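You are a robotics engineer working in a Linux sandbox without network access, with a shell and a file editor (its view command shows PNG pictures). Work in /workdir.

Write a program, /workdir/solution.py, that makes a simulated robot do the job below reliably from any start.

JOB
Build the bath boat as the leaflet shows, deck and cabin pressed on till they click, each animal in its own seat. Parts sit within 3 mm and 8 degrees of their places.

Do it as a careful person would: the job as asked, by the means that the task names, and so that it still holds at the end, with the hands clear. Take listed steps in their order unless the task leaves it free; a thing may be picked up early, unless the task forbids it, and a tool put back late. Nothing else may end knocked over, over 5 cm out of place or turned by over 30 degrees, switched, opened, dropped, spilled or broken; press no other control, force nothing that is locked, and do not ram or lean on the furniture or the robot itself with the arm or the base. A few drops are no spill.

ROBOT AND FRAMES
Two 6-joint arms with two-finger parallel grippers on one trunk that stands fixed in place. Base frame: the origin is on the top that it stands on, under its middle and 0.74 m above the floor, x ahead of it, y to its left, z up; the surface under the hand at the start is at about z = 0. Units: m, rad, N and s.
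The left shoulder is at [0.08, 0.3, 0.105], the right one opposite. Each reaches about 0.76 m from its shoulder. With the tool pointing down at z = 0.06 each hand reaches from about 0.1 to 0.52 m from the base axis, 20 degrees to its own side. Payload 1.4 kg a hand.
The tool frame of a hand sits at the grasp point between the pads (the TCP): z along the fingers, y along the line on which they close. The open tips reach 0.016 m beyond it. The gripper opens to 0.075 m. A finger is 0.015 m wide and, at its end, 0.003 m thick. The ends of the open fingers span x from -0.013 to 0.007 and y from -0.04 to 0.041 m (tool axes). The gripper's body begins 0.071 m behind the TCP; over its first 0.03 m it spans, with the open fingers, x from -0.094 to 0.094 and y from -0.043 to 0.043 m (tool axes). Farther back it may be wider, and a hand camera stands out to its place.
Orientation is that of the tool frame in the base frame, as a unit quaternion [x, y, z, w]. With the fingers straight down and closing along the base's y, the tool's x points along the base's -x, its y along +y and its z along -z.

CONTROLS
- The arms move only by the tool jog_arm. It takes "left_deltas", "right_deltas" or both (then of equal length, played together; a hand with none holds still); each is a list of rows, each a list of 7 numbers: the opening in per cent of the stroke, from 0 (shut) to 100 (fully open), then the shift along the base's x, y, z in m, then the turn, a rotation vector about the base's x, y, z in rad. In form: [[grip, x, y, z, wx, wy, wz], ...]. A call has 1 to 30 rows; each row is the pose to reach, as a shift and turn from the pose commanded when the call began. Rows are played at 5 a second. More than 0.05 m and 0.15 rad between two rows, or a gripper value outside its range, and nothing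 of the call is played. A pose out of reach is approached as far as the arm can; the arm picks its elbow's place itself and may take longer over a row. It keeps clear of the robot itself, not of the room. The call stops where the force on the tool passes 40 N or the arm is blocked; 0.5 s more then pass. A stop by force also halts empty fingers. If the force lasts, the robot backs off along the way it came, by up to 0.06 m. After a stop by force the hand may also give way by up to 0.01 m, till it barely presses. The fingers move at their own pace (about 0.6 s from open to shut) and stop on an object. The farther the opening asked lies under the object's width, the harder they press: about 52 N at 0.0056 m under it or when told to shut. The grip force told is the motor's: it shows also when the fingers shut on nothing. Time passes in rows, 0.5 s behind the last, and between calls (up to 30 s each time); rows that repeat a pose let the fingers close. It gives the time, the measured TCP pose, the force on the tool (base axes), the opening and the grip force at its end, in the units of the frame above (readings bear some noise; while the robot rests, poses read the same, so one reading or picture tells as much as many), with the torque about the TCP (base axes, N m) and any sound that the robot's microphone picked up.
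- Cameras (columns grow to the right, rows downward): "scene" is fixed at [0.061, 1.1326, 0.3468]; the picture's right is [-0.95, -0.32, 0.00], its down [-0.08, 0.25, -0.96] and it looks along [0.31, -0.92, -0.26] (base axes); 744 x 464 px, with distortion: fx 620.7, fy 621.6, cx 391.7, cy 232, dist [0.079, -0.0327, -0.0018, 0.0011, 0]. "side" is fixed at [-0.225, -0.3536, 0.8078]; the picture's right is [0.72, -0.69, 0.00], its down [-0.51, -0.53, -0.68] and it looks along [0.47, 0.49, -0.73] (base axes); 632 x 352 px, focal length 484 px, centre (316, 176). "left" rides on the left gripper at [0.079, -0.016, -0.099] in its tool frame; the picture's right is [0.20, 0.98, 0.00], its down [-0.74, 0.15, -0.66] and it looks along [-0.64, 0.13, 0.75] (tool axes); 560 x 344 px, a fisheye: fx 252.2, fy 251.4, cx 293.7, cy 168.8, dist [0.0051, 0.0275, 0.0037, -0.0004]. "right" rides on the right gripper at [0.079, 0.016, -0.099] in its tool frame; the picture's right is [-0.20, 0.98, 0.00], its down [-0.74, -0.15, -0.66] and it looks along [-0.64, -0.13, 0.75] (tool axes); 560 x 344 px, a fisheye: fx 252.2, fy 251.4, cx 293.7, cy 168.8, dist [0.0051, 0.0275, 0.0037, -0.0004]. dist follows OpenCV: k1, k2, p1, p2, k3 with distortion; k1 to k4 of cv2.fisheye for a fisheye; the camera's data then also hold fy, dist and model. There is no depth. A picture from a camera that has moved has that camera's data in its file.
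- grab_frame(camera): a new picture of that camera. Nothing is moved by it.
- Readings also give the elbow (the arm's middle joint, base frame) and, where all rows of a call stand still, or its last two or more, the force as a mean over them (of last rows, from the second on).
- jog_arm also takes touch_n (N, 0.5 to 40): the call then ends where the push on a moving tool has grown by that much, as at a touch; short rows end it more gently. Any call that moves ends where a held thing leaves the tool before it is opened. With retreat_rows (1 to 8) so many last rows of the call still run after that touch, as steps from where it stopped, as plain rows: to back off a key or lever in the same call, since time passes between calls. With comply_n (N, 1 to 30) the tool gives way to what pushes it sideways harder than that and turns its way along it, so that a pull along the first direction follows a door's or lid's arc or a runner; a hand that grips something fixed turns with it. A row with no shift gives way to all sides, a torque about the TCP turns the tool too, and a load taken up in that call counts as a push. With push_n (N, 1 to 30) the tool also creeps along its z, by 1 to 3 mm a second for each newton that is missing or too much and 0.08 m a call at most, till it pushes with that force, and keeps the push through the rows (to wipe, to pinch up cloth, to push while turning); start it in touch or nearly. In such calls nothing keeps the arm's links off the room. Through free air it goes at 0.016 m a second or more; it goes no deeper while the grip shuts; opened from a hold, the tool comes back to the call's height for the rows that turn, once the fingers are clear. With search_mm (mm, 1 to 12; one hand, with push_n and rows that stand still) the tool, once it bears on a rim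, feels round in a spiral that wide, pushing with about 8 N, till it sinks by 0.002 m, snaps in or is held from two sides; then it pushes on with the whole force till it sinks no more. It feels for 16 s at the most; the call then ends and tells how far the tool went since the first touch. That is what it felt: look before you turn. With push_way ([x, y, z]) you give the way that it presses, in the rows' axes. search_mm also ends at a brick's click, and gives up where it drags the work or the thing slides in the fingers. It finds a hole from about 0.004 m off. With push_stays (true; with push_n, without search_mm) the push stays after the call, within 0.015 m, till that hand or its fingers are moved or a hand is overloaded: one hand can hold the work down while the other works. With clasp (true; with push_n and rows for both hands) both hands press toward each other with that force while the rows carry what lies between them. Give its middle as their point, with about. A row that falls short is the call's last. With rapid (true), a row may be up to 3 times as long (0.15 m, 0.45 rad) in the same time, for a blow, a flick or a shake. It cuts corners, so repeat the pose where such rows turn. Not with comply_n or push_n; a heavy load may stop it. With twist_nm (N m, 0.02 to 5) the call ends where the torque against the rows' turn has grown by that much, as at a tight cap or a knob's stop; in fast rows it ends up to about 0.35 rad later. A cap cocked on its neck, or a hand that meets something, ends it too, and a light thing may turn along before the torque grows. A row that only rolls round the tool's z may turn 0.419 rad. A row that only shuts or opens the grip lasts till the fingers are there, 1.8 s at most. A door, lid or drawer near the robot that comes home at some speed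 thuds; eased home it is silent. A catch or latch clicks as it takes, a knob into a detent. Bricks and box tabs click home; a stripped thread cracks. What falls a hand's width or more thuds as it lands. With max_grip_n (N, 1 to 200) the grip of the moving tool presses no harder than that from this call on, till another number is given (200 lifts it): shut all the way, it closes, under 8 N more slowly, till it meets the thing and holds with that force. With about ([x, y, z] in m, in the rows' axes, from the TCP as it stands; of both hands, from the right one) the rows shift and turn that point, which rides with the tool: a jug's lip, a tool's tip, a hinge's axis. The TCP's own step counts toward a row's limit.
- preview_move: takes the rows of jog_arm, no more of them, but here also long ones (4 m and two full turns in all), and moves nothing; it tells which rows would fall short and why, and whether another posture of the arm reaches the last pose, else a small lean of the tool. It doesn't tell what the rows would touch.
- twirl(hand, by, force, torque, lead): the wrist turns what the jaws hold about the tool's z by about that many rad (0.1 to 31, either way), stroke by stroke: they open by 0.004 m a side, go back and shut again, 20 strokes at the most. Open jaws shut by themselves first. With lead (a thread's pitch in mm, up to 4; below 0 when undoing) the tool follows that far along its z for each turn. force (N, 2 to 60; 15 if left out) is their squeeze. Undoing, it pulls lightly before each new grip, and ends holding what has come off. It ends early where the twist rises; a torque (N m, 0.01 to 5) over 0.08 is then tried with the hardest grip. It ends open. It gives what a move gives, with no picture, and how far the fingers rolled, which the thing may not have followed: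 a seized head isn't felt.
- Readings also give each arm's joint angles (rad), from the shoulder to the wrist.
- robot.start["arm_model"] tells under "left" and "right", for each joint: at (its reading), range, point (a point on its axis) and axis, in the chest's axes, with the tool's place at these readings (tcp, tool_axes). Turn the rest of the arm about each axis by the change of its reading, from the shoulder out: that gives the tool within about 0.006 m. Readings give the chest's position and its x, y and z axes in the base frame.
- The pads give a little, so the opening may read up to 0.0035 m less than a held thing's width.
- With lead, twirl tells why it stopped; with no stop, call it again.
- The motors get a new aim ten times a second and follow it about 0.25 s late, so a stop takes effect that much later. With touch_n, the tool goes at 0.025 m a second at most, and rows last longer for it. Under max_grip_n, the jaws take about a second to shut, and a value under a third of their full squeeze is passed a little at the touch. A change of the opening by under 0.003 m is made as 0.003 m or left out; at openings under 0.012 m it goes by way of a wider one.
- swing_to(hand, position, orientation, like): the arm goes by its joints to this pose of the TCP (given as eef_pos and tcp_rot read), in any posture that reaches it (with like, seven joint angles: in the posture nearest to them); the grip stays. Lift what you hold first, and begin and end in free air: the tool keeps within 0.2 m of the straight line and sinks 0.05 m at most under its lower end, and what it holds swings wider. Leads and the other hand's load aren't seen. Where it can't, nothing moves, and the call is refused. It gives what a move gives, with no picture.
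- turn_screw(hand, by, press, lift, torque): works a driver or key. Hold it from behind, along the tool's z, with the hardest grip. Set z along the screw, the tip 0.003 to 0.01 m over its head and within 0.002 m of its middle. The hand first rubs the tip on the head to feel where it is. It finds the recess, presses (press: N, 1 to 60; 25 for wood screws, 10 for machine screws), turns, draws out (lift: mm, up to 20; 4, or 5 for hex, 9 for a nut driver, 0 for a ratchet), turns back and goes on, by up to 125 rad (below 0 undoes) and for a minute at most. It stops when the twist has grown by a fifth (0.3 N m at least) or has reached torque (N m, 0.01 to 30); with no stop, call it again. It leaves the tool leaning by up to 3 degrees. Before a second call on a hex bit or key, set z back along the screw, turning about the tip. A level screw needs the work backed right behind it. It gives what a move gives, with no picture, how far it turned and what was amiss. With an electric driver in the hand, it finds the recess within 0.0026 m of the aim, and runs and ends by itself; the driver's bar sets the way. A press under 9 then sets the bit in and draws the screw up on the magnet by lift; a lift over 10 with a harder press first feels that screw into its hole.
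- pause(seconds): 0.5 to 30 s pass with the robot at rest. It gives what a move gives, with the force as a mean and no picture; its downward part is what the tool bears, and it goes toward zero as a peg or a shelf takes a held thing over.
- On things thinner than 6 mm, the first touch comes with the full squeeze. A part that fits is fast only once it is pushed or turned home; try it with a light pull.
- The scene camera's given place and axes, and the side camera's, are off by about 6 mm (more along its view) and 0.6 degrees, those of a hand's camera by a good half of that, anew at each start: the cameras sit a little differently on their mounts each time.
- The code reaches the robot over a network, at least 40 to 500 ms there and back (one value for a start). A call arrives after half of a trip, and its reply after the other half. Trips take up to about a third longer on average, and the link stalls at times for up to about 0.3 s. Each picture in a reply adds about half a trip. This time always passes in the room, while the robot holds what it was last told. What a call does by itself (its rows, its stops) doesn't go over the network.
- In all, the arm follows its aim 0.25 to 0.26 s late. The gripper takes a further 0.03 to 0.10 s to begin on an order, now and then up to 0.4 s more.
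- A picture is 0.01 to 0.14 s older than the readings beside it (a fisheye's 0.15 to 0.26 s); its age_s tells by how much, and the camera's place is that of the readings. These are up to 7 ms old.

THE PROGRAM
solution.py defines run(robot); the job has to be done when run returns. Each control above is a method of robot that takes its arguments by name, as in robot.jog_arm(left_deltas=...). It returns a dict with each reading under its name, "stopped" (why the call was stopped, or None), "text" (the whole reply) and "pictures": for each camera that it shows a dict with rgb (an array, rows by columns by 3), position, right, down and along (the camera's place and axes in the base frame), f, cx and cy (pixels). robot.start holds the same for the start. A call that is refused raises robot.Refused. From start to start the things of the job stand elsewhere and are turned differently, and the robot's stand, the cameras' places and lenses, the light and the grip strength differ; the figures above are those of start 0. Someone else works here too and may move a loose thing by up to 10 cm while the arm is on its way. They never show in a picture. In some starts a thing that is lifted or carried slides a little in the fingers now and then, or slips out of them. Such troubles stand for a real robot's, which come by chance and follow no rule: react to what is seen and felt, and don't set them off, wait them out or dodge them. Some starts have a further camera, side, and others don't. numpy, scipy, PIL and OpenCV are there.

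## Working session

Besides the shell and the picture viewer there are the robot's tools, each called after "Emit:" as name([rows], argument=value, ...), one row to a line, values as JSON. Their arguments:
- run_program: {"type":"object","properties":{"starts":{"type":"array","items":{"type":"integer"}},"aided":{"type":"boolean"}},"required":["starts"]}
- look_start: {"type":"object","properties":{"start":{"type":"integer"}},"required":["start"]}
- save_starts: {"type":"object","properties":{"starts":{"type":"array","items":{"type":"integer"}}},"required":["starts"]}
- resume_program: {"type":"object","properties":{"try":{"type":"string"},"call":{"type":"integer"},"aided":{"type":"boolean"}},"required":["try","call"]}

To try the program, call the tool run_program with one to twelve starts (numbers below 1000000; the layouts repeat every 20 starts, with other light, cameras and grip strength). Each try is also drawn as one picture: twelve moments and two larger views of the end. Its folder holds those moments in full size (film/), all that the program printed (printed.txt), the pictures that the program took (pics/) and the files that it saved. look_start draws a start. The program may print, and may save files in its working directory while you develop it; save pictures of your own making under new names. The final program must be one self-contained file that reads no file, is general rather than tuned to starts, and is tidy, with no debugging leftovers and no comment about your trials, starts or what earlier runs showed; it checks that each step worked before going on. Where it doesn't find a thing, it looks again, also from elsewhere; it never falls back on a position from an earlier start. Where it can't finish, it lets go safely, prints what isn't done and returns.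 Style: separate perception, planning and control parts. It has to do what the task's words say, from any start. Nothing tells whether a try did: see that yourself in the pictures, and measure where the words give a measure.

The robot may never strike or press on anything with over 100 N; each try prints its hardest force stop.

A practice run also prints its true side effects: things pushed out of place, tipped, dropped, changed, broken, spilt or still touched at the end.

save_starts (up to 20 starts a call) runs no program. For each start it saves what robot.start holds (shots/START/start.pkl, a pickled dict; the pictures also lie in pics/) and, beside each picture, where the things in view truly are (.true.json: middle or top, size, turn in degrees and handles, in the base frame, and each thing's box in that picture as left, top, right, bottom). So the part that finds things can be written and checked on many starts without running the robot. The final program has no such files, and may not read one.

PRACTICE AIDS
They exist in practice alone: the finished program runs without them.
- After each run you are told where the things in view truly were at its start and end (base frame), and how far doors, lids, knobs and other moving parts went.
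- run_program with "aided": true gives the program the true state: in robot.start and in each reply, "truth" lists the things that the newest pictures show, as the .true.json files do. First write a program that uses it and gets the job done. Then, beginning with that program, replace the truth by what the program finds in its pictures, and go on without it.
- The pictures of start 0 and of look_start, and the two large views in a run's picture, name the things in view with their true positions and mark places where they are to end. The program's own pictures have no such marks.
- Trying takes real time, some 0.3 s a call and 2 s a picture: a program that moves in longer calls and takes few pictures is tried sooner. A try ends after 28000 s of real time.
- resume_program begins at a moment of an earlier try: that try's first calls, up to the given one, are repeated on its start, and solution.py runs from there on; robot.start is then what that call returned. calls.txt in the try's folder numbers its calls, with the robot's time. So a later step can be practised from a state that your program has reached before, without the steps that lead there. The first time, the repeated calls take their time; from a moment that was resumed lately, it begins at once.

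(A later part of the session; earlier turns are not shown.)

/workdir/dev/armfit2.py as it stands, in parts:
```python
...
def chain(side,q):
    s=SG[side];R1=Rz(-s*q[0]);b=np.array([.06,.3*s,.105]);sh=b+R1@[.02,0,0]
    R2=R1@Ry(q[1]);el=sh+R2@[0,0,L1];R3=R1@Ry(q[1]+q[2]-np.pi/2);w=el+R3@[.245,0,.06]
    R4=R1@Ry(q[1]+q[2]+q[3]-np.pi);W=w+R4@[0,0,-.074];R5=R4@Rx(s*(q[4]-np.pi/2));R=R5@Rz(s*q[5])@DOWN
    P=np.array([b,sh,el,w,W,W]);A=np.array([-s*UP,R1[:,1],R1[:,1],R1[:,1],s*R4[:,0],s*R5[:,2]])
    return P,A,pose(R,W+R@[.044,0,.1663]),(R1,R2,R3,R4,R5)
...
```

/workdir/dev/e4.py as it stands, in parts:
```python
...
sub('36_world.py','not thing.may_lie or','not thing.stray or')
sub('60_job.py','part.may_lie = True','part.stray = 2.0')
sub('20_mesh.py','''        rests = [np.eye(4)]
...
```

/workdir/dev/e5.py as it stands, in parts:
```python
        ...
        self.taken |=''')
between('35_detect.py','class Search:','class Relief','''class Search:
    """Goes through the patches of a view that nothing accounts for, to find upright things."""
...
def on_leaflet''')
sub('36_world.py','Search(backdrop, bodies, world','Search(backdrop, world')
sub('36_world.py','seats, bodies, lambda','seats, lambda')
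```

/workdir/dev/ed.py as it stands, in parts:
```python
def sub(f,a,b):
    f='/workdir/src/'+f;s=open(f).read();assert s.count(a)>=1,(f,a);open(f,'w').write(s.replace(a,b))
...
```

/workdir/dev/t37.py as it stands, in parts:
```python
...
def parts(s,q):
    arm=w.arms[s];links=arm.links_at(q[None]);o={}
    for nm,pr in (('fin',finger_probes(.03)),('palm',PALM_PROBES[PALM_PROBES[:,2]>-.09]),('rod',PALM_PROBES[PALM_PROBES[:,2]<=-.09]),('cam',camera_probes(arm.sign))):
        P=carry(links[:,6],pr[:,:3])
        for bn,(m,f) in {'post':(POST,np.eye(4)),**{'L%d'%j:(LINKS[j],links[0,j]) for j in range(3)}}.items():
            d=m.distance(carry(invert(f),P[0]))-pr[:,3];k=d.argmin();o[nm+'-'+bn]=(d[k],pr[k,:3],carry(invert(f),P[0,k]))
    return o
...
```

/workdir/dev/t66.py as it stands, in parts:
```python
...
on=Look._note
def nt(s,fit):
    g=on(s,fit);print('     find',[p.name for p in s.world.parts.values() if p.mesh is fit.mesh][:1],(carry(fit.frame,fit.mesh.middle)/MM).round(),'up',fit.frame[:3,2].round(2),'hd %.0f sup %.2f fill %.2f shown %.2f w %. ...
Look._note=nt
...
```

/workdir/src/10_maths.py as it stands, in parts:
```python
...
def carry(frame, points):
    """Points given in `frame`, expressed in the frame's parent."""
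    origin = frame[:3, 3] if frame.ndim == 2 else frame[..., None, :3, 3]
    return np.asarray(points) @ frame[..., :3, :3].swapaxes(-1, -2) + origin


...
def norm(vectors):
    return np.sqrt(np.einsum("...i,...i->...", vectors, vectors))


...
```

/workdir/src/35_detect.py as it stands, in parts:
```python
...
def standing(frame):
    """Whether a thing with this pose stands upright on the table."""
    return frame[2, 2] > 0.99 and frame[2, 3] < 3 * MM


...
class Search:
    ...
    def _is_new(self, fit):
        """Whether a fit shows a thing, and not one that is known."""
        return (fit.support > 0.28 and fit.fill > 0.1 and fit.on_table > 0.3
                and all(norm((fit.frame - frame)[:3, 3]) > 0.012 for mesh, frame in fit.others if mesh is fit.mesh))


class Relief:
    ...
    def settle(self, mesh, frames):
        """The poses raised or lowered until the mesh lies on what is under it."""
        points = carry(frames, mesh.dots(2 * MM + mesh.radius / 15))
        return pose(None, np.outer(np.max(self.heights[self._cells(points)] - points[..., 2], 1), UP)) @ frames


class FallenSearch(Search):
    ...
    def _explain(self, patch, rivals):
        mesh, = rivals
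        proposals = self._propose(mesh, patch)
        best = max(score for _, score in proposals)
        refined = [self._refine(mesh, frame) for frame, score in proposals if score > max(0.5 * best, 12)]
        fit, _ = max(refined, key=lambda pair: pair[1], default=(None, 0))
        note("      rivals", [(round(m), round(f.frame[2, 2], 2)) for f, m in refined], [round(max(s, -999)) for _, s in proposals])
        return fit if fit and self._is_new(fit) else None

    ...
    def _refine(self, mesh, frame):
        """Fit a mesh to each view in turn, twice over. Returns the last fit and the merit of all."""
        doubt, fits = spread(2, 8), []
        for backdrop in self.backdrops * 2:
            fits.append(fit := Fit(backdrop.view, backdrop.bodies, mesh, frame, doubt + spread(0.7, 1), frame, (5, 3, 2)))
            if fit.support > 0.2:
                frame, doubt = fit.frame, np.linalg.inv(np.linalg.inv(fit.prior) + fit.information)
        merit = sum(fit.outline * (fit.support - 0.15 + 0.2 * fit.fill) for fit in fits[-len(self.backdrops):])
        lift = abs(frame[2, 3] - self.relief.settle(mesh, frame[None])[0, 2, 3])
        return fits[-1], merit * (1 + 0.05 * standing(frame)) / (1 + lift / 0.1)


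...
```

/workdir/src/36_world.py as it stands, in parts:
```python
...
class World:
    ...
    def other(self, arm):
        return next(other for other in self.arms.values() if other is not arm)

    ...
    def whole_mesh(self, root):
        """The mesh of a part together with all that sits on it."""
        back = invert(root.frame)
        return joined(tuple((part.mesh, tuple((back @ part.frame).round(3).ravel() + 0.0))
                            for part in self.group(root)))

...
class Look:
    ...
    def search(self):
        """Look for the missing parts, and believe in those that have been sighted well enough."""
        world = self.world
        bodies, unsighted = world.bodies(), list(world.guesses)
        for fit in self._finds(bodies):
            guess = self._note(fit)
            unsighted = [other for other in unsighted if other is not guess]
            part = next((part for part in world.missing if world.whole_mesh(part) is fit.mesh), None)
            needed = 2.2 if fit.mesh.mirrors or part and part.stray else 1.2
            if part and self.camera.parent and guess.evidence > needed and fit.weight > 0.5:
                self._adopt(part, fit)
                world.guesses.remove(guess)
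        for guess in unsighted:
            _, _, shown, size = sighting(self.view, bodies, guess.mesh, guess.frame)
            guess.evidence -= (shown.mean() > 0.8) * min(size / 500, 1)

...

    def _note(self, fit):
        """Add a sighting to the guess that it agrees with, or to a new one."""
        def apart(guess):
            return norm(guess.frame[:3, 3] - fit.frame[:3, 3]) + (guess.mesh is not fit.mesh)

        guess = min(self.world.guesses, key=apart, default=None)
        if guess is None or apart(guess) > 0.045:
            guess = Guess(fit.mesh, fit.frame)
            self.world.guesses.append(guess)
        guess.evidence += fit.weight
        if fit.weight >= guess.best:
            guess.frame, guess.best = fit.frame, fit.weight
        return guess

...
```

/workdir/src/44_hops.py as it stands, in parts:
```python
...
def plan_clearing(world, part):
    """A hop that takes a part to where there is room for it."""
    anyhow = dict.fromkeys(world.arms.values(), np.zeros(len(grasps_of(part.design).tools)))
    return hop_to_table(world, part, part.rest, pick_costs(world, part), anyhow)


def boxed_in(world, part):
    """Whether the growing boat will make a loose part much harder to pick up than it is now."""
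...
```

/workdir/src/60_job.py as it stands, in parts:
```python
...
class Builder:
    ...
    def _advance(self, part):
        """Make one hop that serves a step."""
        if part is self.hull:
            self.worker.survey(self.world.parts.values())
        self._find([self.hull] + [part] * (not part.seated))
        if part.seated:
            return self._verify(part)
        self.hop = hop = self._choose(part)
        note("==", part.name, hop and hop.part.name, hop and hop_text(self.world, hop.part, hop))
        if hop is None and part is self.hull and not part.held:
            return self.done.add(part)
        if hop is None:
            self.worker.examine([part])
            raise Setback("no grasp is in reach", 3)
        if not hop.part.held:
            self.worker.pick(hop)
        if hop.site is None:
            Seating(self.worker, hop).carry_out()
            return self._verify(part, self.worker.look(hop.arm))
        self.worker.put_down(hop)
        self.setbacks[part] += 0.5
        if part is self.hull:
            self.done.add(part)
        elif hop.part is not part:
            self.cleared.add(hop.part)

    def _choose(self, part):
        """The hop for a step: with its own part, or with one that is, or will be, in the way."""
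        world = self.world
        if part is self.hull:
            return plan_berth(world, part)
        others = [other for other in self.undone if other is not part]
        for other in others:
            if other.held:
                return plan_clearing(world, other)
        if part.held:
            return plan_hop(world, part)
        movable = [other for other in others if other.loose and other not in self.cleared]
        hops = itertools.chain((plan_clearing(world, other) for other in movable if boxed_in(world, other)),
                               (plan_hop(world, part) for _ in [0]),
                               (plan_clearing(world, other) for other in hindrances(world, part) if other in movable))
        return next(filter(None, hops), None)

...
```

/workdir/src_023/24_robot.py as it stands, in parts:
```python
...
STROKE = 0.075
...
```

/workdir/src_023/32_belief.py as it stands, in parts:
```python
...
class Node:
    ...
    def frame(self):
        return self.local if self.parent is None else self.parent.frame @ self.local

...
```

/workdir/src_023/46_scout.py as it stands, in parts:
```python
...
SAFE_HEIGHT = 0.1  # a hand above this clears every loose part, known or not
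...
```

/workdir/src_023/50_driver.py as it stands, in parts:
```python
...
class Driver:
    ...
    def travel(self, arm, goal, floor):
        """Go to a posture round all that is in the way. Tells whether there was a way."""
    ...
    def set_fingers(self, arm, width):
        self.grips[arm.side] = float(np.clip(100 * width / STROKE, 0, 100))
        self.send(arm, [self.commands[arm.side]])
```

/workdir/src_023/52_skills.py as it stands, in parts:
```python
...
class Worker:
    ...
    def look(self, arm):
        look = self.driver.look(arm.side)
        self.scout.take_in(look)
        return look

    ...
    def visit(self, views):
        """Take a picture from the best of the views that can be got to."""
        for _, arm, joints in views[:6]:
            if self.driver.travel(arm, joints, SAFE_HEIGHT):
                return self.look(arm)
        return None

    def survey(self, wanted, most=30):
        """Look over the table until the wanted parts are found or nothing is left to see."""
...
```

```bash
cd /workdir/dev && cat > e6.py <<'E'
from ed import *
sub('35_detect.py','''        merit = sum(fit.outline * (fit.support - 0.15 + 0.2 * fit.fill) for fit in fits[-len(self.backdrops):])
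        lift = abs(frame[2, 3] - self.relief.settle(mesh, frame[None])[0, 2, 3])
        return fits[-1], merit * (1 + 0.05 * standing(frame)) / (1 + lift / 0.1)
''','''        fits = fits[len(self.backdrops):]
        merit = sum(fit.outline * (fit.support - 0.15 + 0.2 * fit.fill) for fit in fits)
        denied = np.mean([fit.support < 0.22 for fit in fits if fit.plain] or [0]) > 0.4
        lift = abs(frame[2, 3] - self.relief.settle(mesh, frame[None])[0, 2, 3])
        return fits[-1], 0 if denied else merit * (1 + 0.05 * standing(frame)) / (1 + lift / 0.1)
''')
sub('35_detect.py','''        fit, _ = max(refined''','''        fit, merit = max(refined''')
sub('35_detect.py','return fit if fit and self._is_new(fit) else None','return fit if merit > 0 and self._is_new(fit) else None')
sub('36_world.py','''            guess = self._note(fit)
            unsighted = [other for other in unsighted if other is not guess]
            part = next((part for part in world.missing if world.whole_mesh(part) is fit.mesh), None)
            needed = 2.2 if fit.mesh.mirrors or part and part.stray else 1.2
''','''            part = next((part for part in world.missing if world.whole_mesh(part) is fit.mesh), None)
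            fallen = part is not None and part.stray > 0
            guess, needed = self._note(fit, 0.015 if fallen else 0.045), 2.2 if fallen or fit.mesh.mirrors else 1.2
            unsighted = [other for other in unsighted if other is not guess]
''')
sub('36_world.py','''    def _note(self, fit):
        """Add a sighting to the guess that it agrees with, or to a new one."""
        def apart(guess):
            return norm(guess.frame[:3, 3] - fit.frame[:3, 3]) + (guess.mesh is not fit.mesh)
''','''    def _note(self, fit, reach):
        """Add a sighting to the guess that it agrees with, or to a new one."""
        def apart(guess):
            return norm(carry(guess.frame - fit.frame, fit.mesh.middle)) + (guess.mesh is not fit.mesh)
''')
sub('36_world.py','apart(guess) > 0.045','apart(guess) > reach')
sub('52_skills.py','''            if self.driver.travel(arm, joints, SAFE_HEIGHT):
                return self.look(arm)
''','''            if self.driver.travel(arm, joints, SAFE_HEIGHT):
                if arm.width < STROKE / 2:
                    self.driver.set_fingers(arm, STROKE)
                return self.look(arm)
''')
sub('60_job.py','''        if part is self.hull:
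            self.worker.survey(self.world.parts.values())
''','''        self.worker.survey(self.world.parts.values())
''')
sub('60_job.py','''        hops = itertools.chain((plan_clearing(world, other) for other in movable if boxed_in(world, other)),
''','''        hops = itertools.chain((plan_clearing(world, other) for other in others
                                if other.perched or other in movable and boxed_in(world, other)),
''')
E
PYTHONPATH=. python3 e6.py; sed -i 's/def nt(s,fit):/def nt(s,fit,re):/; s/g=on(s,fit)/g=on(s,fit,re)/' t66.py; python3 t66.py 023_start74 ballast 66 125 | grep -v "^[0-9]* . [0-9.]*s  \["; cat build.py; cat t22.py; grep -n "def true_world" -A22 tools.py
```

```text
     find ['ballast'] [344. 309.  16.] up [ 0.22 -0.08  0.97] hd 47 sup 0.46 fill 0.67 shown 1.00 w 1.41 ev 1.41
     find ['ballast'] [346. 309.  17.] up [ 0.2  -0.04  0.98] hd 48 sup 0.43 fill 0.54 shown 1.00 w 1.01 ev 2.42
78 l 4.5s FOUND [array([338., 312.,  17.])]
     find ['ballast'] [362. 329.  44.] up [ 0.13 -0.17  0.98] hd -135 sup 0.32 fill 0.65 shown 1.00 w 0.31 ev 0.31
     find ['ballast'] [301. 384.  50.] up [ 0.29 -0.14  0.95] hd 86 sup 0.41 fill 0.39 shown 1.00 w 0.94 ev 0.94
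     find ['ballast'] [339. 463.  45.] up [ 0.47 -0.17  0.87] hd -146 sup 0.39 fill 0.25 shown 1.00 w 0.94 ev 0.94
     find ['ballast'] [278. 417.  20.] up [ 0.59 -0.15  0.79] hd 22 sup 0.30 fill 0.21 shown 1.00 w 0.33 ev 0.33
     find ['ballast'] [342. 312.  27.] up [ 0.13 -0.45  0.88] hd -111 sup 0.34 fill 0.44 shown 1.00 w 0.54 ev 0.54
     find ['ballast'] [346. 308.  18.] up [ 0.36 -0.06  0.93] hd 47 sup 0.61 fill 0.82 shown 1.00 w 1.56 ev 2.10
import glob,sys
src='\n\n'.join(open(f).read().strip('\n')+'\n' for f in sorted(glob.glob('/workdir/src/*.py')))
if 'final' not in sys.argv:
    src="import os\nos.environ.setdefault('OPENBLAS_NUM_THREADS','1')\n"+src+'\n'+''.join(open('/workdir/dev/'+f).read() for f in ['tools.py','snap.py']+[a for a in sys.argv[1:]]+['debug.py'])
open('/workdir/solution.py','w').write(src);print(len(src.splitlines()),'lines')
from load import *
import load;load.note=lambda *a:0
def sim(w,start=0):
    b=Builder.__new__(Builder);b.world=w;b.hull=w.parts['hull'];b.done=set(list(w.parts.values())[:start]);b.cleared=set();out=[]
    for p in list(w.parts.values())[start:]:
        o=[]
        for k in range(6 if p.found else 0):
            t=time.time();h=b._choose(p);t=time.time()-t
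            o.append(('-' if p is b.hull else 'NONE') if h is None else '%s%s%.0f/%.1f'%('' if h.part is p else '['+h.part.name+']',h.arm.side[0],grasps_of(h.part.design).widths[h.pick]/MM,h.cost)+('(%.0fs)'%t)*(t>8))
            if h is None or h.site is None: break
            h.part.put(None,h.site,lying(1,1))
            if h.part is not p: b.cleared.add(h.part)
            if p is b.hull: break
        if p is not b.hull: p.put(w.parts[p.design.base],shift(*np.array(p.design.seat)*MM),lying(1,1));p.found=True
        b.done.add(p);out.append(p.name.split()[-1][:3]+':'+'>'.join(o))
    return ' '.join(out)
if __name__=='__main__':
  for i in map(int,sys.argv[1:]): print(i,sim(true_world(i)),flush=True)
45:def true_world(i):
46-    s=shot_start(i);w=World(s);T=shot_truth(i)
47-    for n,f in T.items():
48-        t=w.leaflet if n=='leaflet' else w.parts[n];t.put(None,f,lying(1,1));t.found=True
49-    pts=np.array([f[:2,3] for n,f in T.items()]+[(0.06,.3),(0.06,-.3),(0,0)])
50-    pts=(pts[:,None]+rot_z(np.arange(8)*np.pi/4)[:,:2,0]*.08).reshape(-1,2)
51-    w.table.sides=ConvexHull(pts).equations
52-    return w
53-def hop_text(w,p,h):
54-    if h is None: return 'NONE'
55-    g=grasps_of(p.design);t=p.frame@g.tools[h.pick]
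56-    return '%s w%.0f tilt%.0f r%.2f c%.1f%s'%(h.arm.side[0],g.widths[h.pick]/MM,np.degrees(np.arccos(-t[2,2])),norm(t[:2,3]-h.arm.foot[:2,3]),h.cost,'' if h.site is None else ' via(%.2f,%.2f)'%tuple(h.site[:2,3]))
57-def run_dir(r): return sorted(glob.glob('/workdir/runs/%s*'%r))[0]
58-def snap(r,n,cam='*'):
59-    from PIL import Image
60-    f=sorted(glob.glob(run_dir(r)+'/snap/%03d_%s.pkl'%(n,cam)))[0];w,name,pic,truth=snap_loads(open(f,'rb').read())
61-    w.table.points=TableMap().points;w.leaflet_views=[];w.recent=[];pic['rgb']=np.array(Image.open(pic_file(r,n,name)).convert('RGB'));return w,name,pic,truth
62-def snaps(r): return sorted({int(os.path.basename(f).split('_')[0]) for f in glob.glob(run_dir(r)+'/snap/*.pkl')})
63-def crop_at(im,uv,size):
64-    x,y=np.clip((np.array(uv)-size/2).astype(int),0,[im.shape[1]-size,im.shape[0]-size]);return im[y:y+size,x:x+size].copy()
65-def pic_file(r,n,name):
66-    if n==0: return run_dir(r)+'/pics/000_%s.png'%name
67-    fs=sorted(glob.glob(run_dir(r)+'/pics/*.png'),key=lambda f:int(os.path.basename(f).split('_')[0]))
```

```bash
cd /workdir; ls; wc -l src/*; ls dev | tr '\n' ' '; ls runs | tail -20 | tr '\n' ' '
```

```text
dev
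pics
runs
shots
solution.py
src
src_023
start0
    14 src/00_header.py
   121 src/10_maths.py
   267 src/20_mesh.py
   115 src/22_shapes.py
   110 src/24_robot.py
    44 src/26_job.py
    29 src/28_palette.py
   200 src/30_view.py
   160 src/32_belief.py
   197 src/34_fit.py
   227 src/35_detect.py
   465 src/36_world.py
   170 src/40_room.py
   112 src/42_grasps.py
   288 src/44_hops.py
    89 src/46_scout.py
   175 src/50_driver.py
   260 src/52_skills.py
   167 src/60_job.py
  3210 total
a.out armdata.pkl armfit.py armfit2.py b.out ba.py ba_init.py build.py chk.py collect.py common.py crops.py debug.py det0.pkl det10.pkl e1.py e2.py e3.py e4.py e5.py e6.py ed.py fake.py finger.pkl fitfinger.py fr.py icmd.py kin0.py lag.pkl lay.py lea0.pkl lea1.pkl load.py log.py paint.pkl pal0.py par.pkl rel.py see.py shapes.py snap.py t1.py t10.py t11.py t11b.out t12.py t13.py t14.py t15.py t15b.out t16.py t17.py t2.py t20.py t21.py t22.py t22a.out t22b.out t23.py t24.py t25.py t26.py t27.py t28.py t29.py t3.py t30.py t31.py t32.py t33.py t34.py t35.py t36.py t37.py t38.py t39.py t4.py t40.py t41.py t42.py t43.py t44.py t45.py t46.py t47.py t48.py t49.py t5.py t50.py t51.py t52.py t6.py t60.py t61.py t62.py t63.py t64.py t65.py t66.py t67.py t7.py t8.out t8.py t9.py tools.py txt.py v views.pkl views2.pkl x1.py x_prev.py 020_start50 020_start51 020_start52 020_start53 020_start54 021_start0 022_start61 022_start62 022_start63 022_start65 022_start71 022_start77 023_start66 023_start67 023_start72 023_start73 023_start74 023_start75 023_start76 023_start97 
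```

```bash
cd /workdir; cat src/60_job.py src/36_world.py
```

```text
# ======================================================================================
# The job
# ======================================================================================


class Builder:
    """Goes through the leaflet's steps, and takes up again whatever goes wrong."""

    PATIENCE = 12  # how many setbacks one step may have

    def __init__(self, robot):
        self.worker = Worker(robot)
        self.world, self.driver = self.worker.world, self.worker.driver
        self.hull = self.world.parts["hull"]
        self.done, self.cleared = set(), set()
        self.setbacks = dict.fromkeys(self.world.parts.values(), 0)
        self.hop = None

    @property
    def undone(self):
        return [part for part in self.world.parts.values() if part not in self.done]

    def build(self):
        while self.undone and self.setbacks[self.undone[0]] < self.PATIENCE:
            part, self.hop = self.undone[0], None
            try:
                self._advance(part)
                self._inspect()
            except MISHAPS as mishap:
                print(f"At the {part.name}: {mishap}.")
                note("mishap", "" if isinstance(mishap, Setback) else __import__("traceback").format_exc())
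                self.setbacks[part] += getattr(mishap, "gravity", 1)
                self._recover()
        for arm in self.world.arms.values():
            self._wind_up(arm)

    def _advance(self, part):
        """Make one hop that serves a step."""
        self.worker.survey(self.world.parts.values())
        self._find([self.hull] + [part] * (not part.seated))
        if part.seated:
            return self._verify(part)
        self.hop = hop = self._choose(part)
        note("==", part.name, hop and hop.part.name, hop and hop_text(self.world, hop.part, hop))
        if hop is None and part is self.hull and not part.held:
            return self.done.add(part)
        if hop is None:
            self.worker.examine([part])
            raise Setback("no grasp is in reach", 3)
        if not hop.part.held:
            self.worker.pick(hop)
        if hop.site is None:
            Seating(self.worker, hop).carry_out()
            return self._verify(part, self.worker.look(hop.arm))
        self.worker.put_down(hop)
        self.setbacks[part] += 0.5
        if part is self.hull:
            self.done.add(part)
        elif hop.part is not part:
            self.cleared.add(hop.part)

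    def _choose(self, part):
        """The hop for a step: with its own part, or with one that is, or will be, in the way."""
        world = self.world
        if part is self.hull:
            return plan_berth(world, part)
        others = [other for other in self.undone if other is not part]
        for other in others:
            if other.held:
                return plan_clearing(world, other)
        if part.held:
            return plan_hop(world, part)
        movable = [other for other in others if other.loose and other not in self.cleared]
        hops = itertools.chain((plan_clearing(world, other) for other in others
                                if other.perched or other in movable and boxed_in(world, other)),
                               (plan_hop(world, part) for _ in [0]),
                               (plan_clearing(world, other) for other in hindrances(world, part) if other in movable))
        return next(filter(None, hops), None)

    def _find(self, parts):
        for _ in range(2):
            self.worker.survey(parts)
            lost = [part for part in parts if not part.found]
            if not lost:
                return
            for part in lost:
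                part.stray = 2.0
            self.worker.scout.renew()
        raise Setback(f"the {lost[0].name} isn't to be seen", 6)

    def _verify(self, part, look=None):
        """See that a part that has been let go sits as it should; a figure, from two sides."""
        figure = part.design.figure
        for attempt in range(4):
            seen = look is not None and part in look.fits
            note("seated", seen, show6(seat_error(self.world, part)))
            if seen and sits_well(self.world, part) and attempt >= figure:
                axes = lever(seat_of(self.world, part)[:3, :3].T, np.zeros(3))[:5]
                part.constrain(part.parent, axes, -seat_error(self.world, part)[:5], [0.7 * MM] * 3 + [0.7 * DEG] * 2)
                return self.done.add(part)
            if attempt < 3:
                part.loosen(spread(0.5, (1, 1, 4)) if seen and attempt < figure else spread(1.5, 3))
                look = self.worker.examine([part])
        self._undo(part, seen)
        raise Setback(f"the {part.name} doesn't sit right", 0)

    def _inspect(self):
        """Look again at parts that pictures have spoken against, and at all of them in the end."""
        suspects = [part for part in self.world.parts.values() if part in self.done and part.seated
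                    and part.parent is not self.hull and not part.design.clicks
                    and (part.denials > 1 or not self.undone)]
        for part in suspects:
            part.loosen(spread(1, 2))
            part.denials = min(part.denials, 1)
        for _ in range(3 * bool(suspects)):
            self.worker.examine(suspects)
        for part in suspects:
            note("inspect", part.name, part.denials, show6(seat_error(self.world, part)))
            if part in self.done and (part.denials > 2 or not sits_well(self.world, part)):
                print(f"The {part.name} has left its seat.")
                self._undo(part, seen=part.denials <= 2)

    def _undo(self, part, seen):
        """Take a part, and all on it, for loose again."""
        for other in self.world.parts.values():
            if other.parent is part:
                self._undo(other, seen)
        self.done.discard(part)
        self.setbacks[part] += 2
        part.hand_to(None, 0)
        if not seen:
            part.lose()
            self.worker.scout.renew(part.frame[:3, 3])

    def _recover(self):
        """Bring the hands into the open, with what they still hold."""
        if self.hop is not None:
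            grasps = grasps_of(self.hop.part.design)
            self.hop.part.dislike += 0.4 * np.exp(-grasps.gaps_from(grasps.tools[self.hop.pick]) / 0.4)
        for arm in self.world.arms.values():
            with contextlib.suppress(*MISHAPS):
                self.driver.relax(arm)
            if arm.held and arm.width < arm.grip - 3 * MM:
                arm.held.lose()
                arm.held = None
                self.worker.scout.renew(arm.frame[:3, 3])
            with contextlib.suppress(*MISHAPS):
                self.worker.withdraw(arm)
        if self.hull.touched:
            self.hull.lay(2, 2)

    def _wind_up(self, arm):
        """Put down what a hand still holds, at worst where it came from, and take the hand away."""
        for attempt in range(3):
            try:
                if part := arm.held:
                    hop = plan_clearing(self.world, part) if attempt < 2 else None
                    self.worker.put_down(hop or Hop(part, arm, 0, 0, part.taken_from, 0))
                return self.worker.park(arm, self.world.other(arm).links)
            except MISHAPS:
                self._recover()


def run(robot):
    builder = Builder(robot)
    builder.build()
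    print("Not done: " + ", ".join(part.name for part in builder.undone) if builder.undone else "The boat is built.")
# ======================================================================================
# Perception: the world as the cameras show it
# ======================================================================================

MOUNT_DOUBT = spread(3.5, 0.35)  # how far a hand's camera may sit from its given place


def joints_read(sign, angles, position):
    """The joints as read, sharpened by the finer reading of the tool's position."""
    joints = np.delete(angles, 2)
    frames = link_frames(sign, joints)
    moves = joint_twists(sign, frames)[:3]
    gap = position - frames[6, :3, 3]
    return joints + moves.T @ np.linalg.solve(moves @ moves.T + 0.02 * np.eye(3), gap)


def table_colour(view):
    """The bluest of the pale colours that cover much of the work zone."""
    pixels = np.stack(np.meshgrid(np.arange(0, view.width, 5), np.arange(0, view.height, 5)), -1)
    colours = cv2.blur(view.rgb, (5, 5))[::5, ::5]
    ground = ground_points(view, view.rays(pixels) @ view.pose[:3, :3].T, 0)
    colours = colours[view.shows(pixels) & in_work_zone(ground) & (colours.mean(-1) > 45)]
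    tints = colour_features(colours / 128)[:, :2]
    blueness = tints[:, 1] - tints[:, 0]
    company = cKDTree(tints).query_ball_point(tints, 0.006, return_length=True) * (blueness < 0.2)
    tint = tints[np.argmax(np.where(company > 0.25 * company.max(), blueness, -1))]
    for _ in range(8):
        alike = norm(tints - tint) < 0.012
        tint = tints[alike].mean(0)
    return colours[alike].mean(0) / colours[alike].mean() * np.percentile(colours[alike].mean(1), 60)


class Camera(Node):
    def __init__(self, belief, picture, arm=None):
        seen_from = View(picture).pose
        if arm is None:
            super().__init__(belief, None, seen_from, spread(8, 0.7))
        else:
            self.mount = invert(ideal_tool(arm.sign, arm.joints)) @ seen_from
            super().__init__(belief, arm, self.mount, MOUNT_DOUBT)
        self.white, self.pictures, self.view = None, 0, None

    def doubt_at(self, point):
        """How far off a thing at this point may seem, from the doubt about the camera alone."""
        return self.belief.doubt(lever(np.eye(3), point - self.frame[:3, 3]) @ self.jacobian())

    def develop(self, picture):
        self.view = view = View(picture)
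        if self.parent is not None:
            arm = self.parent
            joints = ideal_joints(arm.sign, view.pose @ invert(self.mount))
            if np.all(np.abs(joints - arm.joints) < 0.1):
                arm.read(joints, arm.drive)
        view.pose = self.frame
        if self.white is None:
            self.white = table_colour(view)
        view.colour = view.rgb / self.white
        self.pictures += 1
        return view


class Thing(Node):
    """A part: loose on the table, held by an arm, or sitting on another part."""

    def __init__(self, belief, design):
        super().__init__(belief, None, np.eye(4), spread(0, 0))
        self.design, self.name, self.mesh = design, design.name, design.mesh
        self.found = False
        self.touched = False  # whether a hand, or what it holds, may be moving it
        self.stray = 0.0  # how far from its last place it is sought lying anyhow, if it is lost
        self.dislike = 0.0  # for each grasp, how badly it and its like have done
        self.taken_from = np.eye(4)  # where it was last picked up
        self.denials = 0  # how many pictures in a row have spoken against it
        self.repeats = 0  # how many pictures have shown it sitting in the fingers as it does now
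        self.forget_turns()

    def forget_turns(self):
        self.turn_votes = np.zeros(12 // (self.design.turns or 12))
        self.turn_views = np.zeros((1, 3))  # whence its turns were compared, scaled by sharpness

    def rename_turn(self, turn):
        """Take it that the thing is turned about its own upright axis from where it was believed."""
        self.local, self.turn_views = self.local @ turn, self.turn_views @ turn[:3, :3]

    @property
    def root(self):
        return self.parent.root if isinstance(self.parent, Thing) else self

    @property
    def loose(self):
        return self.found and self.parent is None

    @property
    def held(self):
        return isinstance(self.parent, ArmModel)

    @property
    def seated(self):
        return isinstance(self.parent, Thing)

    @property
    def upright(self):
        return self.frame[2, 2] > 0.97

    @property
    def rest(self):
        """The steady way to lie on the table that is most like the way in which it lies, or last lay."""
        frame = self.taken_from if self.held else self.frame
        return self.mesh.rests[np.argmax(self.mesh.rests[:, 2, :3] @ frame[2, :3])]

    @property
    def perched(self):
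        """Whether it lies loose on another part."""
        return self.loose and carry(self.frame, self.mesh.corners)[:, 2].min() > 3 * MM

    @property
    def footprint(self):
        points = carry(self.frame, self.mesh.corners)
        return points[points[:, 2] < points[:, 2].min() + 3 * MM, :2]

    def play(self, millimetres, degrees):
        """The covariance of a chance movement, which keeps an upright thing on the table."""
        if self.held:
            arm = lever(self.parent.frame[:3, :3], self.frame[:3, 3] - self.parent.frame[:3, 3])
            return arm @ spread(millimetres * np.array([1, 0.1, 1]), degrees * np.array([0.3, 1.5, 0.3])) @ arm.T
        if self.loose and not self.touched and self.frame[2, 2] > 0.999 and abs(self.frame[2, 3]) < 1 * MM:
            return spread((millimetres, millimetres, 0), (0, 0, degrees))
        return spread(millimetres, degrees)

    def lay(self, millimetres, degrees):
        """Take it that the thing has come to rest upright on the table."""
        self.hand_to(None, 0)
        kept = np.eye(len(self.belief.cov))[self.span] * np.array([[1, 1, 0, 0, 0, 1]]).T
        self.belief.restate(self.span, kept, lying(millimetres, degrees))
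        self.local = pose(rot_z(heading(self.local)), self.local[:3, 3] * [1, 1, 0])
        self.touched = False

    def lose(self):
        self.hand_to(None, 0)
        self.found, self.touched, self.stray = False, False, 0.14


@dataclasses.dataclass(eq=False)
class Guess:
    """Something that has been sighted, but not often or well enough to be relied on."""

    mesh: Mesh
    frame: np.ndarray
    evidence: float = 0.0
    best: float = 0.0


@functools.lru_cache(4)
def joined(members):
    """One mesh for several parts, given as pairs of a mesh and its flattened pose in the first."""
    def moved(kind):
        return [placed(solid, np.reshape(at, (4, 4))[:3, :3], np.reshape(at, (4, 4))[:3, 3] / MM)
                for mesh, at in members for solid in getattr(mesh, kind)]
    return members[0][0] if len(members) == 1 else Mesh(moved("solids"), moved("vague"))


class World:
    """The arms, the cameras and the things, kept up to date from readings and pictures."""

    def __init__(self, start):
        self.belief = Belief()
        self.arms = {side: ArmModel(self.belief, side, self.joints_in(start, side), start[side + "_width"])
                     for side in SIDES}
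        self.cameras = {name: Camera(self.belief, picture, self.arms.get(name))
                        for name, picture in start["pictures"].items()}
        self.parts = {design.name: Thing(self.belief, design) for design in STEPS}
        self.leaflet = Thing(self.belief, LEAFLET)
        self.table, self.guesses = TableMap(), []
< truncated lines 341-348 >
... for side, arm in self.arms.items():
            joints = self.joints_in(reply, side)
            arm.read(joints, np.clip((commands[side] - joints) / 0.005, -1, 1))
            arm.width = reply[side + "_width"]

    def other(self, arm):
        return next(other for other in self.arms.values() if other is not arm)

    @property
    def things(self):
        return [thing for thing in (self.leaflet, *self.parts.values()) if thing.root.found]

    @property
    def missing(self):
        return [part for part in self.parts.values() if not part.found]

    def before_wall(self, points):
        """How far points lie on this side of the wall behind the leaflet."""
        if not self.leaflet.found:
            return np.ones(points.shape[:-1])
        return WALL_GAP - (points - self.leaflet.frame[:3, 3]) @ rot_z(heading(self.leaflet.frame))[:, 0]

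    def may_hold_parts(self, points):
        return in_work_zone(points) & (self.before_wall(points) > -0.02)

    def group(self, root):
        return [root] + [part for part in self.parts.values() if part.root is root and part is not root]

    def whole_mesh(self, root):
        """The mesh of a part together with all that sits on it."""
        back = invert(root.frame)
        return joined(tuple((part.mesh, tuple((back @ part.frame).round(3).ravel() + 0.0))
                            for part in self.group(root)))

    def bodies(self, without=()):
        """Every known body as a mesh with its frame; leaving out an arm leaves out its fingers."""
        bodies = [(thing.mesh, thing.frame) for thing in self.things if thing not in without]
        for arm in self.arms.values():
            bodies += [*zip(LINKS, arm.links), (PALM, arm.frame)]
            bodies += [(mesh, arm.frame @ shift(y=sign * arm.width / 2))
                       for mesh, sign in zip(FINGERS, BOTH) if arm not in without]
        return bodies + [(POST, np.eye(4))]

    def observe(self, name, picture):
        """Take in a picture. Returns the fit of each thing that it bears out."""
        look = Look(self, self.cameras[name], picture)
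        self._forget_a_little(look.camera)
        if look.camera.pictures <= 8 and name in SIDES and self.arms[name].held is None:
            look.calibrate_mount()
        if not self.leaflet.found or sum(camera.pictures for camera in self.cameras.values()) < 10:
            self._find_leaflet(look.view)
        else:
            self.leaflet_views = []
        look.track()
        if self.missing:
            look.search()
        if not self.missing:
            self.recent = []
        self.guesses = [guess for guess in self.guesses if guess.evidence > 0 and self.missing]
        return look

    def _find_leaflet(self, view):
        """Place the leaflet by the latest views together: one alone often shows too little of it."""
        leaflet = self.leaflet
        self.leaflet_views = self.leaflet_views[-8:] + [Backdrop(view, self.bodies([leaflet]))]
        frame = find_leaflet(self.leaflet_views, leaflet.frame if leaflet.found else None)
        if frame is not None:
            leaflet.put(None, frame, lying(20, 4))
            leaflet.found = True

    def _forget_a_little(self, camera):
        """Keep the belief open to correction, most of all while it rests on few pictures."""
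        share = 0.015 + 0.15 / camera.pictures
        if camera.parent is not None:
            span = camera.parent.span
            self.belief.cov[span, span] += np.diag(share * ArmModel.DOUBT) ** 2
        for part in self.parts.values():
            if part.loose:
                part.loosen(part.play(0.15 + 3 * share, 0.1 + 3 * share))


def seat_of(world, part):
    return world.parts[part.design.base].frame @ shift(*np.array(part.design.seat) * MM)


class Look:
    """The work on one picture."""

    def __init__(self, world, camera, picture):
        self.world, self.camera, self.belief = world, camera, world.belief
        self.view = camera.develop(picture)
        self.fits = {}  # the things that the picture bears out
        self.denied = []  # the things that should show well, and don't
        self.rough = {}  # where things roughly show, in the camera's frame

    def calibrate_mount(self):
        """Find how a hand's camera sits, from the empty fingers that it shows."""
        arm = self.camera.parent
        jacobian = Node.jacobian_against(arm, self.camera)
        others, mesh, prior = self.world.bodies([arm]), gripper_mesh(round(arm.width, 4)), self.belief.doubt(jacobian)
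        fit = Fit(self.view, others, mesh, arm.frame, prior)
        moves = [np.eye(4)] + [align(self.view, others, [(mesh, arm.frame)], prior + MOUNT_DOUBT) for _ in range(3)]
        rival = max((Fit(self.view, others, mesh, arm.frame, prior + MOUNT_DOUBT, move @ arm.frame, (9, 6, 4, 3, 2))
                     for move in moves), key=lambda fit: fit.support)
        if rival.support > max(fit.support + 0.06, 0.35):
            note("mount", round(fit.support, 2), round(rival.support, 2), show6(rival.step))
            self.camera.loosen(MOUNT_DOUBT)
            fit = rival
        if fit.support > 0.35:
            self._update(jacobian, fit)

    def track(self):
        """Fit every known thing in view; give up those that are plainly no longer there."""
        world = self.world
        sizes = {thing: self._size(thing) for thing in world.things}
        seen = sorted((thing for thing in sizes if sizes[thing] > 70),
                      key=lambda thing: (thing is world.leaflet, -sizes[thing]))
        self._align([thing for thing in seen if thing.root.loose and thing is not world.leaflet][:6])
        for root in dict.fromkeys(thing.root for thing in seen):
            members = [thing for thing in seen if thing.root is root]
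            if self._follow(members[0]) or root is not world.leaflet and self._recover(root, members[0]):
                root.denials = 0
                for thing in members[1:]:
                    thing.denials = 0 if self._follow(thing) else thing.denials + (thing in self.denied)
            elif root.loose and not root.touched and root.denials > 2:
                root.lose()

    def _align(self, things):
        """If the camera's own pose is in doubt, first find roughly where all things show."""
        if len(things) > 1:
            first, prior = things[0], self._prior(things[0])
            if blur(self.view, first.mesh, first.frame, prior)[1] > 2:
                move = align(self.view, self.world.bodies(things),
                             [(thing.mesh, thing.frame) for thing in things], prior)
                self.rough = {thing: invert(self.view.pose) @ move @ thing.frame for thing in things}

    def _size(self, thing):
        _, _, shown, size = sighting(self.view, self.world.bodies([thing]), thing.mesh, thing.frame)
        return size * (shown[:INNER_POINTS].mean() > 0.15)

    def _prior(self, thing):
        return self.belief.doubt(thing.jacobian_against(self.camera))

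    def _update(self, jacobian, fit, weight=1.0):
        self.belief.update(jacobian, *(weight * term for term in fit.measurement()))
        self.view.pose = self.camera.frame

    def _follow(self, thing):
        """Fit a thing where it is believed to be."""
        others = self.world.bodies([thing])
        guess = self.view.pose @ self.rough[thing] if thing in self.rough else None
        fit = Fit(self.view, others, thing.mesh, thing.frame, self._prior(thing), guess)
        if guess is not None and not fit.good:
            fit = Fit(self.view, others, thing.mesh, thing.frame, fit.prior)
        if thing.root.held or thing.root.touched:
            fit = self._allow_for_shift(thing, fit)
        if fit.size > 250 and fit.fill > 0.1 and fit.shown > 0.5:
            fit = self._compare_turns(thing, fit)
        if fit.good:
            same_view = thing.parent is not None and thing.parent is self.camera.parent
            thing.repeats = (thing.repeats + 1) * same_view
            self._update(thing.jacobian_against(self.camera), fit, max(thing.repeats, 1) ** -2.0)
            self.fits[thing] = fit
        elif fit.plain:
            self.denied.append(thing)
        return fit.good

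    def _allow_for_shift(self, thing, fit):
        """Loosen a thing that is being handled if the picture says that it has shifted."""
        root = thing.root
        if any(other.root is root for other in self.fits):
            return fit
        play = root.play(2.5, min(4, 0.25 / root.mesh.radius))
        arm = lever(np.eye(3), thing.frame[:3, 3] - root.frame[:3, 3])
        wide = Fit(self.view, fit.others, thing.mesh, thing.frame, fit.prior + arm @ play @ arm.T,
                   fit.frame, (6, 3, 2))
        odds = wide.evidence(wide.prior) - wide.evidence(fit.prior)
        odds > 2 and note("shift", thing.name, round(odds, 1), round(fit.support, 2), round(wide.support, 2), show6(wide.step))
        if not wide.good or wide.support < fit.support - 0.02 or odds < (8 if root.held else 2):
            return fit
        root.loosen(play)
        root.repeats = 0
        return wide

    def _compare_turns(self, thing, fit):
        """A small part's outline says little about the way it faces: let its paints decide."""
        eye = unit(carry(invert(thing.frame), self.view.pose[:3, 3])) * fit.scale
        if (thing.design.turns == ROUND or thing.mesh.radius > 0.05
                or np.max(thing.turn_views @ eye) > 0.85 * fit.scale ** 2):
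            return fit
        axis = np.r_[0, 0, 0, thing.frame[:3, 2]]
        doubt = thing.play(1.5, 0) + np.outer(axis, axis) * (12 * DEG) ** 2
        turns = pose(rot_z(np.arange(len(thing.turn_votes)) * 30 * DEG))
        rivals = [Fit(self.view, fit.others, thing.mesh, frame, fit.prior + doubt, frame, (3, 2))
                  for frame in fit.frame @ turns]
        scores = np.array([rival.painted() + 0.5 * fit.size * rival.support for rival in rivals])
        thing.turn_votes += (scores - scores.max()) / (fit.size + 500)
        thing.turn_views = np.r_[thing.turn_views, [eye]]
        best = np.argmax(thing.turn_votes + 0.005 * np.eye(len(turns))[0])
        if best == 0 or not rivals[best].good:
            return fit
        note("turn", thing.name, best, thing.turn_votes.round(3))
        thing.rename_turn(turns[best])
        thing.turn_votes = np.roll(thing.turn_votes, -best)
        thing.loosen(doubt)
        return Fit(self.view, fit.others, thing.mesh, thing.frame, self._prior(thing), rivals[best].frame)

    def _recover(self, root, largest):
        """Fit a thing, with all that sits on it, that has shifted a little."""
        play = root.play(6, min(12, 0.5 / root.mesh.radius))
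        others, mesh = self.world.bodies(self.world.group(root)), self.world.whole_mesh(root)
        fit = Fit(self.view, others, mesh, root.frame, self._prior(root) + play)
        if not fit.good or fit.shown < 0.3 or fit.support < 0.35:
            if largest in self.denied and (fit.plain or largest is root):
                root.denials += 1 + (fit.size > 2000) + 2 * (fit.fill < 0)
            return False
        note("recovered", root.name, show6(fit.step))
        root.loosen(play)
        root.repeats = 0
        self._update(root.jacobian_against(self.camera), fit)
        self.fits[largest] = fit
        self.denied = [thing for thing in self.denied if thing is not largest]
        return True

    def search(self):
        """Look for the missing parts, and believe in those that have been sighted well enough."""
        world = self.world
        bodies, unsighted = world.bodies(), list(world.guesses)
        for fit in self._finds(bodies):
            part = next((part for part in world.missing if world.whole_mesh(part) is fit.mesh), None)
            fallen = part is not None and part.stray > 0
            guess, needed = self._note(fit, 0.015 if fallen else 0.045), 2.2 if fallen or fit.mesh.mirrors else 1.2
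            unsighted = [other for other in unsighted if other is not guess]
            if part and self.camera.parent and guess.evidence > needed and fit.weight > 0.5:
                self._adopt(part, fit)
                world.guesses.remove(guess)
        for guess in unsighted:
            _, _, shown, size = sighting(self.view, bodies, guess.mesh, guess.frame)
            guess.evidence -= (shown.mean() > 0.8) * min(size / 500, 1)

    def _finds(self, bodies):
        """Yield fits of what the known bodies don't account for."""
        world, backdrop = self.world, Backdrop(self.view, bodies)
        world.table.take_in(backdrop)
        fallen = [part for part in world.missing if part.stray]
        if len(fallen) < len(world.missing):
            meshes = [world.whole_mesh(part) for part in world.parts.values() if part.parent is None and part not in fallen]
            yield from Search(backdrop, world.may_hold_parts, self.camera.doubt_at).finds(dict.fromkeys(meshes))
        if fallen:
            parts = [part for part in world.parts.values() if part.root.loose]
            supports = [(part.mesh, part.frame) for part in parts]
            world.recent = world.recent[-3:] + [Backdrop(self.view, world.bodies(parts))]
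            world.recent[-1].add(supports, bare=False)
        for part in fallen:
            part.stray += 0.01
            seats = [seat_of(world, part) for base in parts if base.name == part.design.base]
            yield from FallenSearch(world.recent, Relief(supports), seats, lambda points: world.may_hold_parts(points)
                                    & (norm((points - part.frame[:3, 3])[..., :2]) < part.stray + part.mesh.radius),
                                    self.camera.doubt_at).finds([world.whole_mesh(part)])

    def _note(self, fit, reach):
        """Add a sighting to the guess that it agrees with, or to a new one."""
        def apart(guess):
            return norm(carry(guess.frame - fit.frame, fit.mesh.middle)) + (guess.mesh is not fit.mesh)

        guess = min(self.world.guesses, key=apart, default=None)
        if guess is None or apart(guess) > reach:
            guess = Guess(fit.mesh, fit.frame)
            self.world.guesses.append(guess)
        guess.evidence += fit.weight
        if fit.weight >= guess.best:
            guess.frame, guess.best = fit.frame, fit.weight
        return guess

    def _adopt(self, thing, fit):
        """Bring a newly found thing into the belief."""
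        upright = not thing.stray or standing(fit.frame)
        frame = pose(rot_z(heading(fit.frame)), fit.frame[:3, 3] * [1, 1, 0]) if upright else fit.frame
        thing.put(None, frame, lying(30, 20) if upright else spread((10, 10, 2.5), 8))
        thing.found, thing.denials = True, 0
        thing.forget_turns()
        self.fits[thing] = Fit(self.view, self.world.bodies(self.world.group(thing)), fit.mesh, frame,
                               self._prior(thing), fit.frame, (3, 2))
        self._update(thing.jacobian_against(self.camera), self.fits[thing])
```

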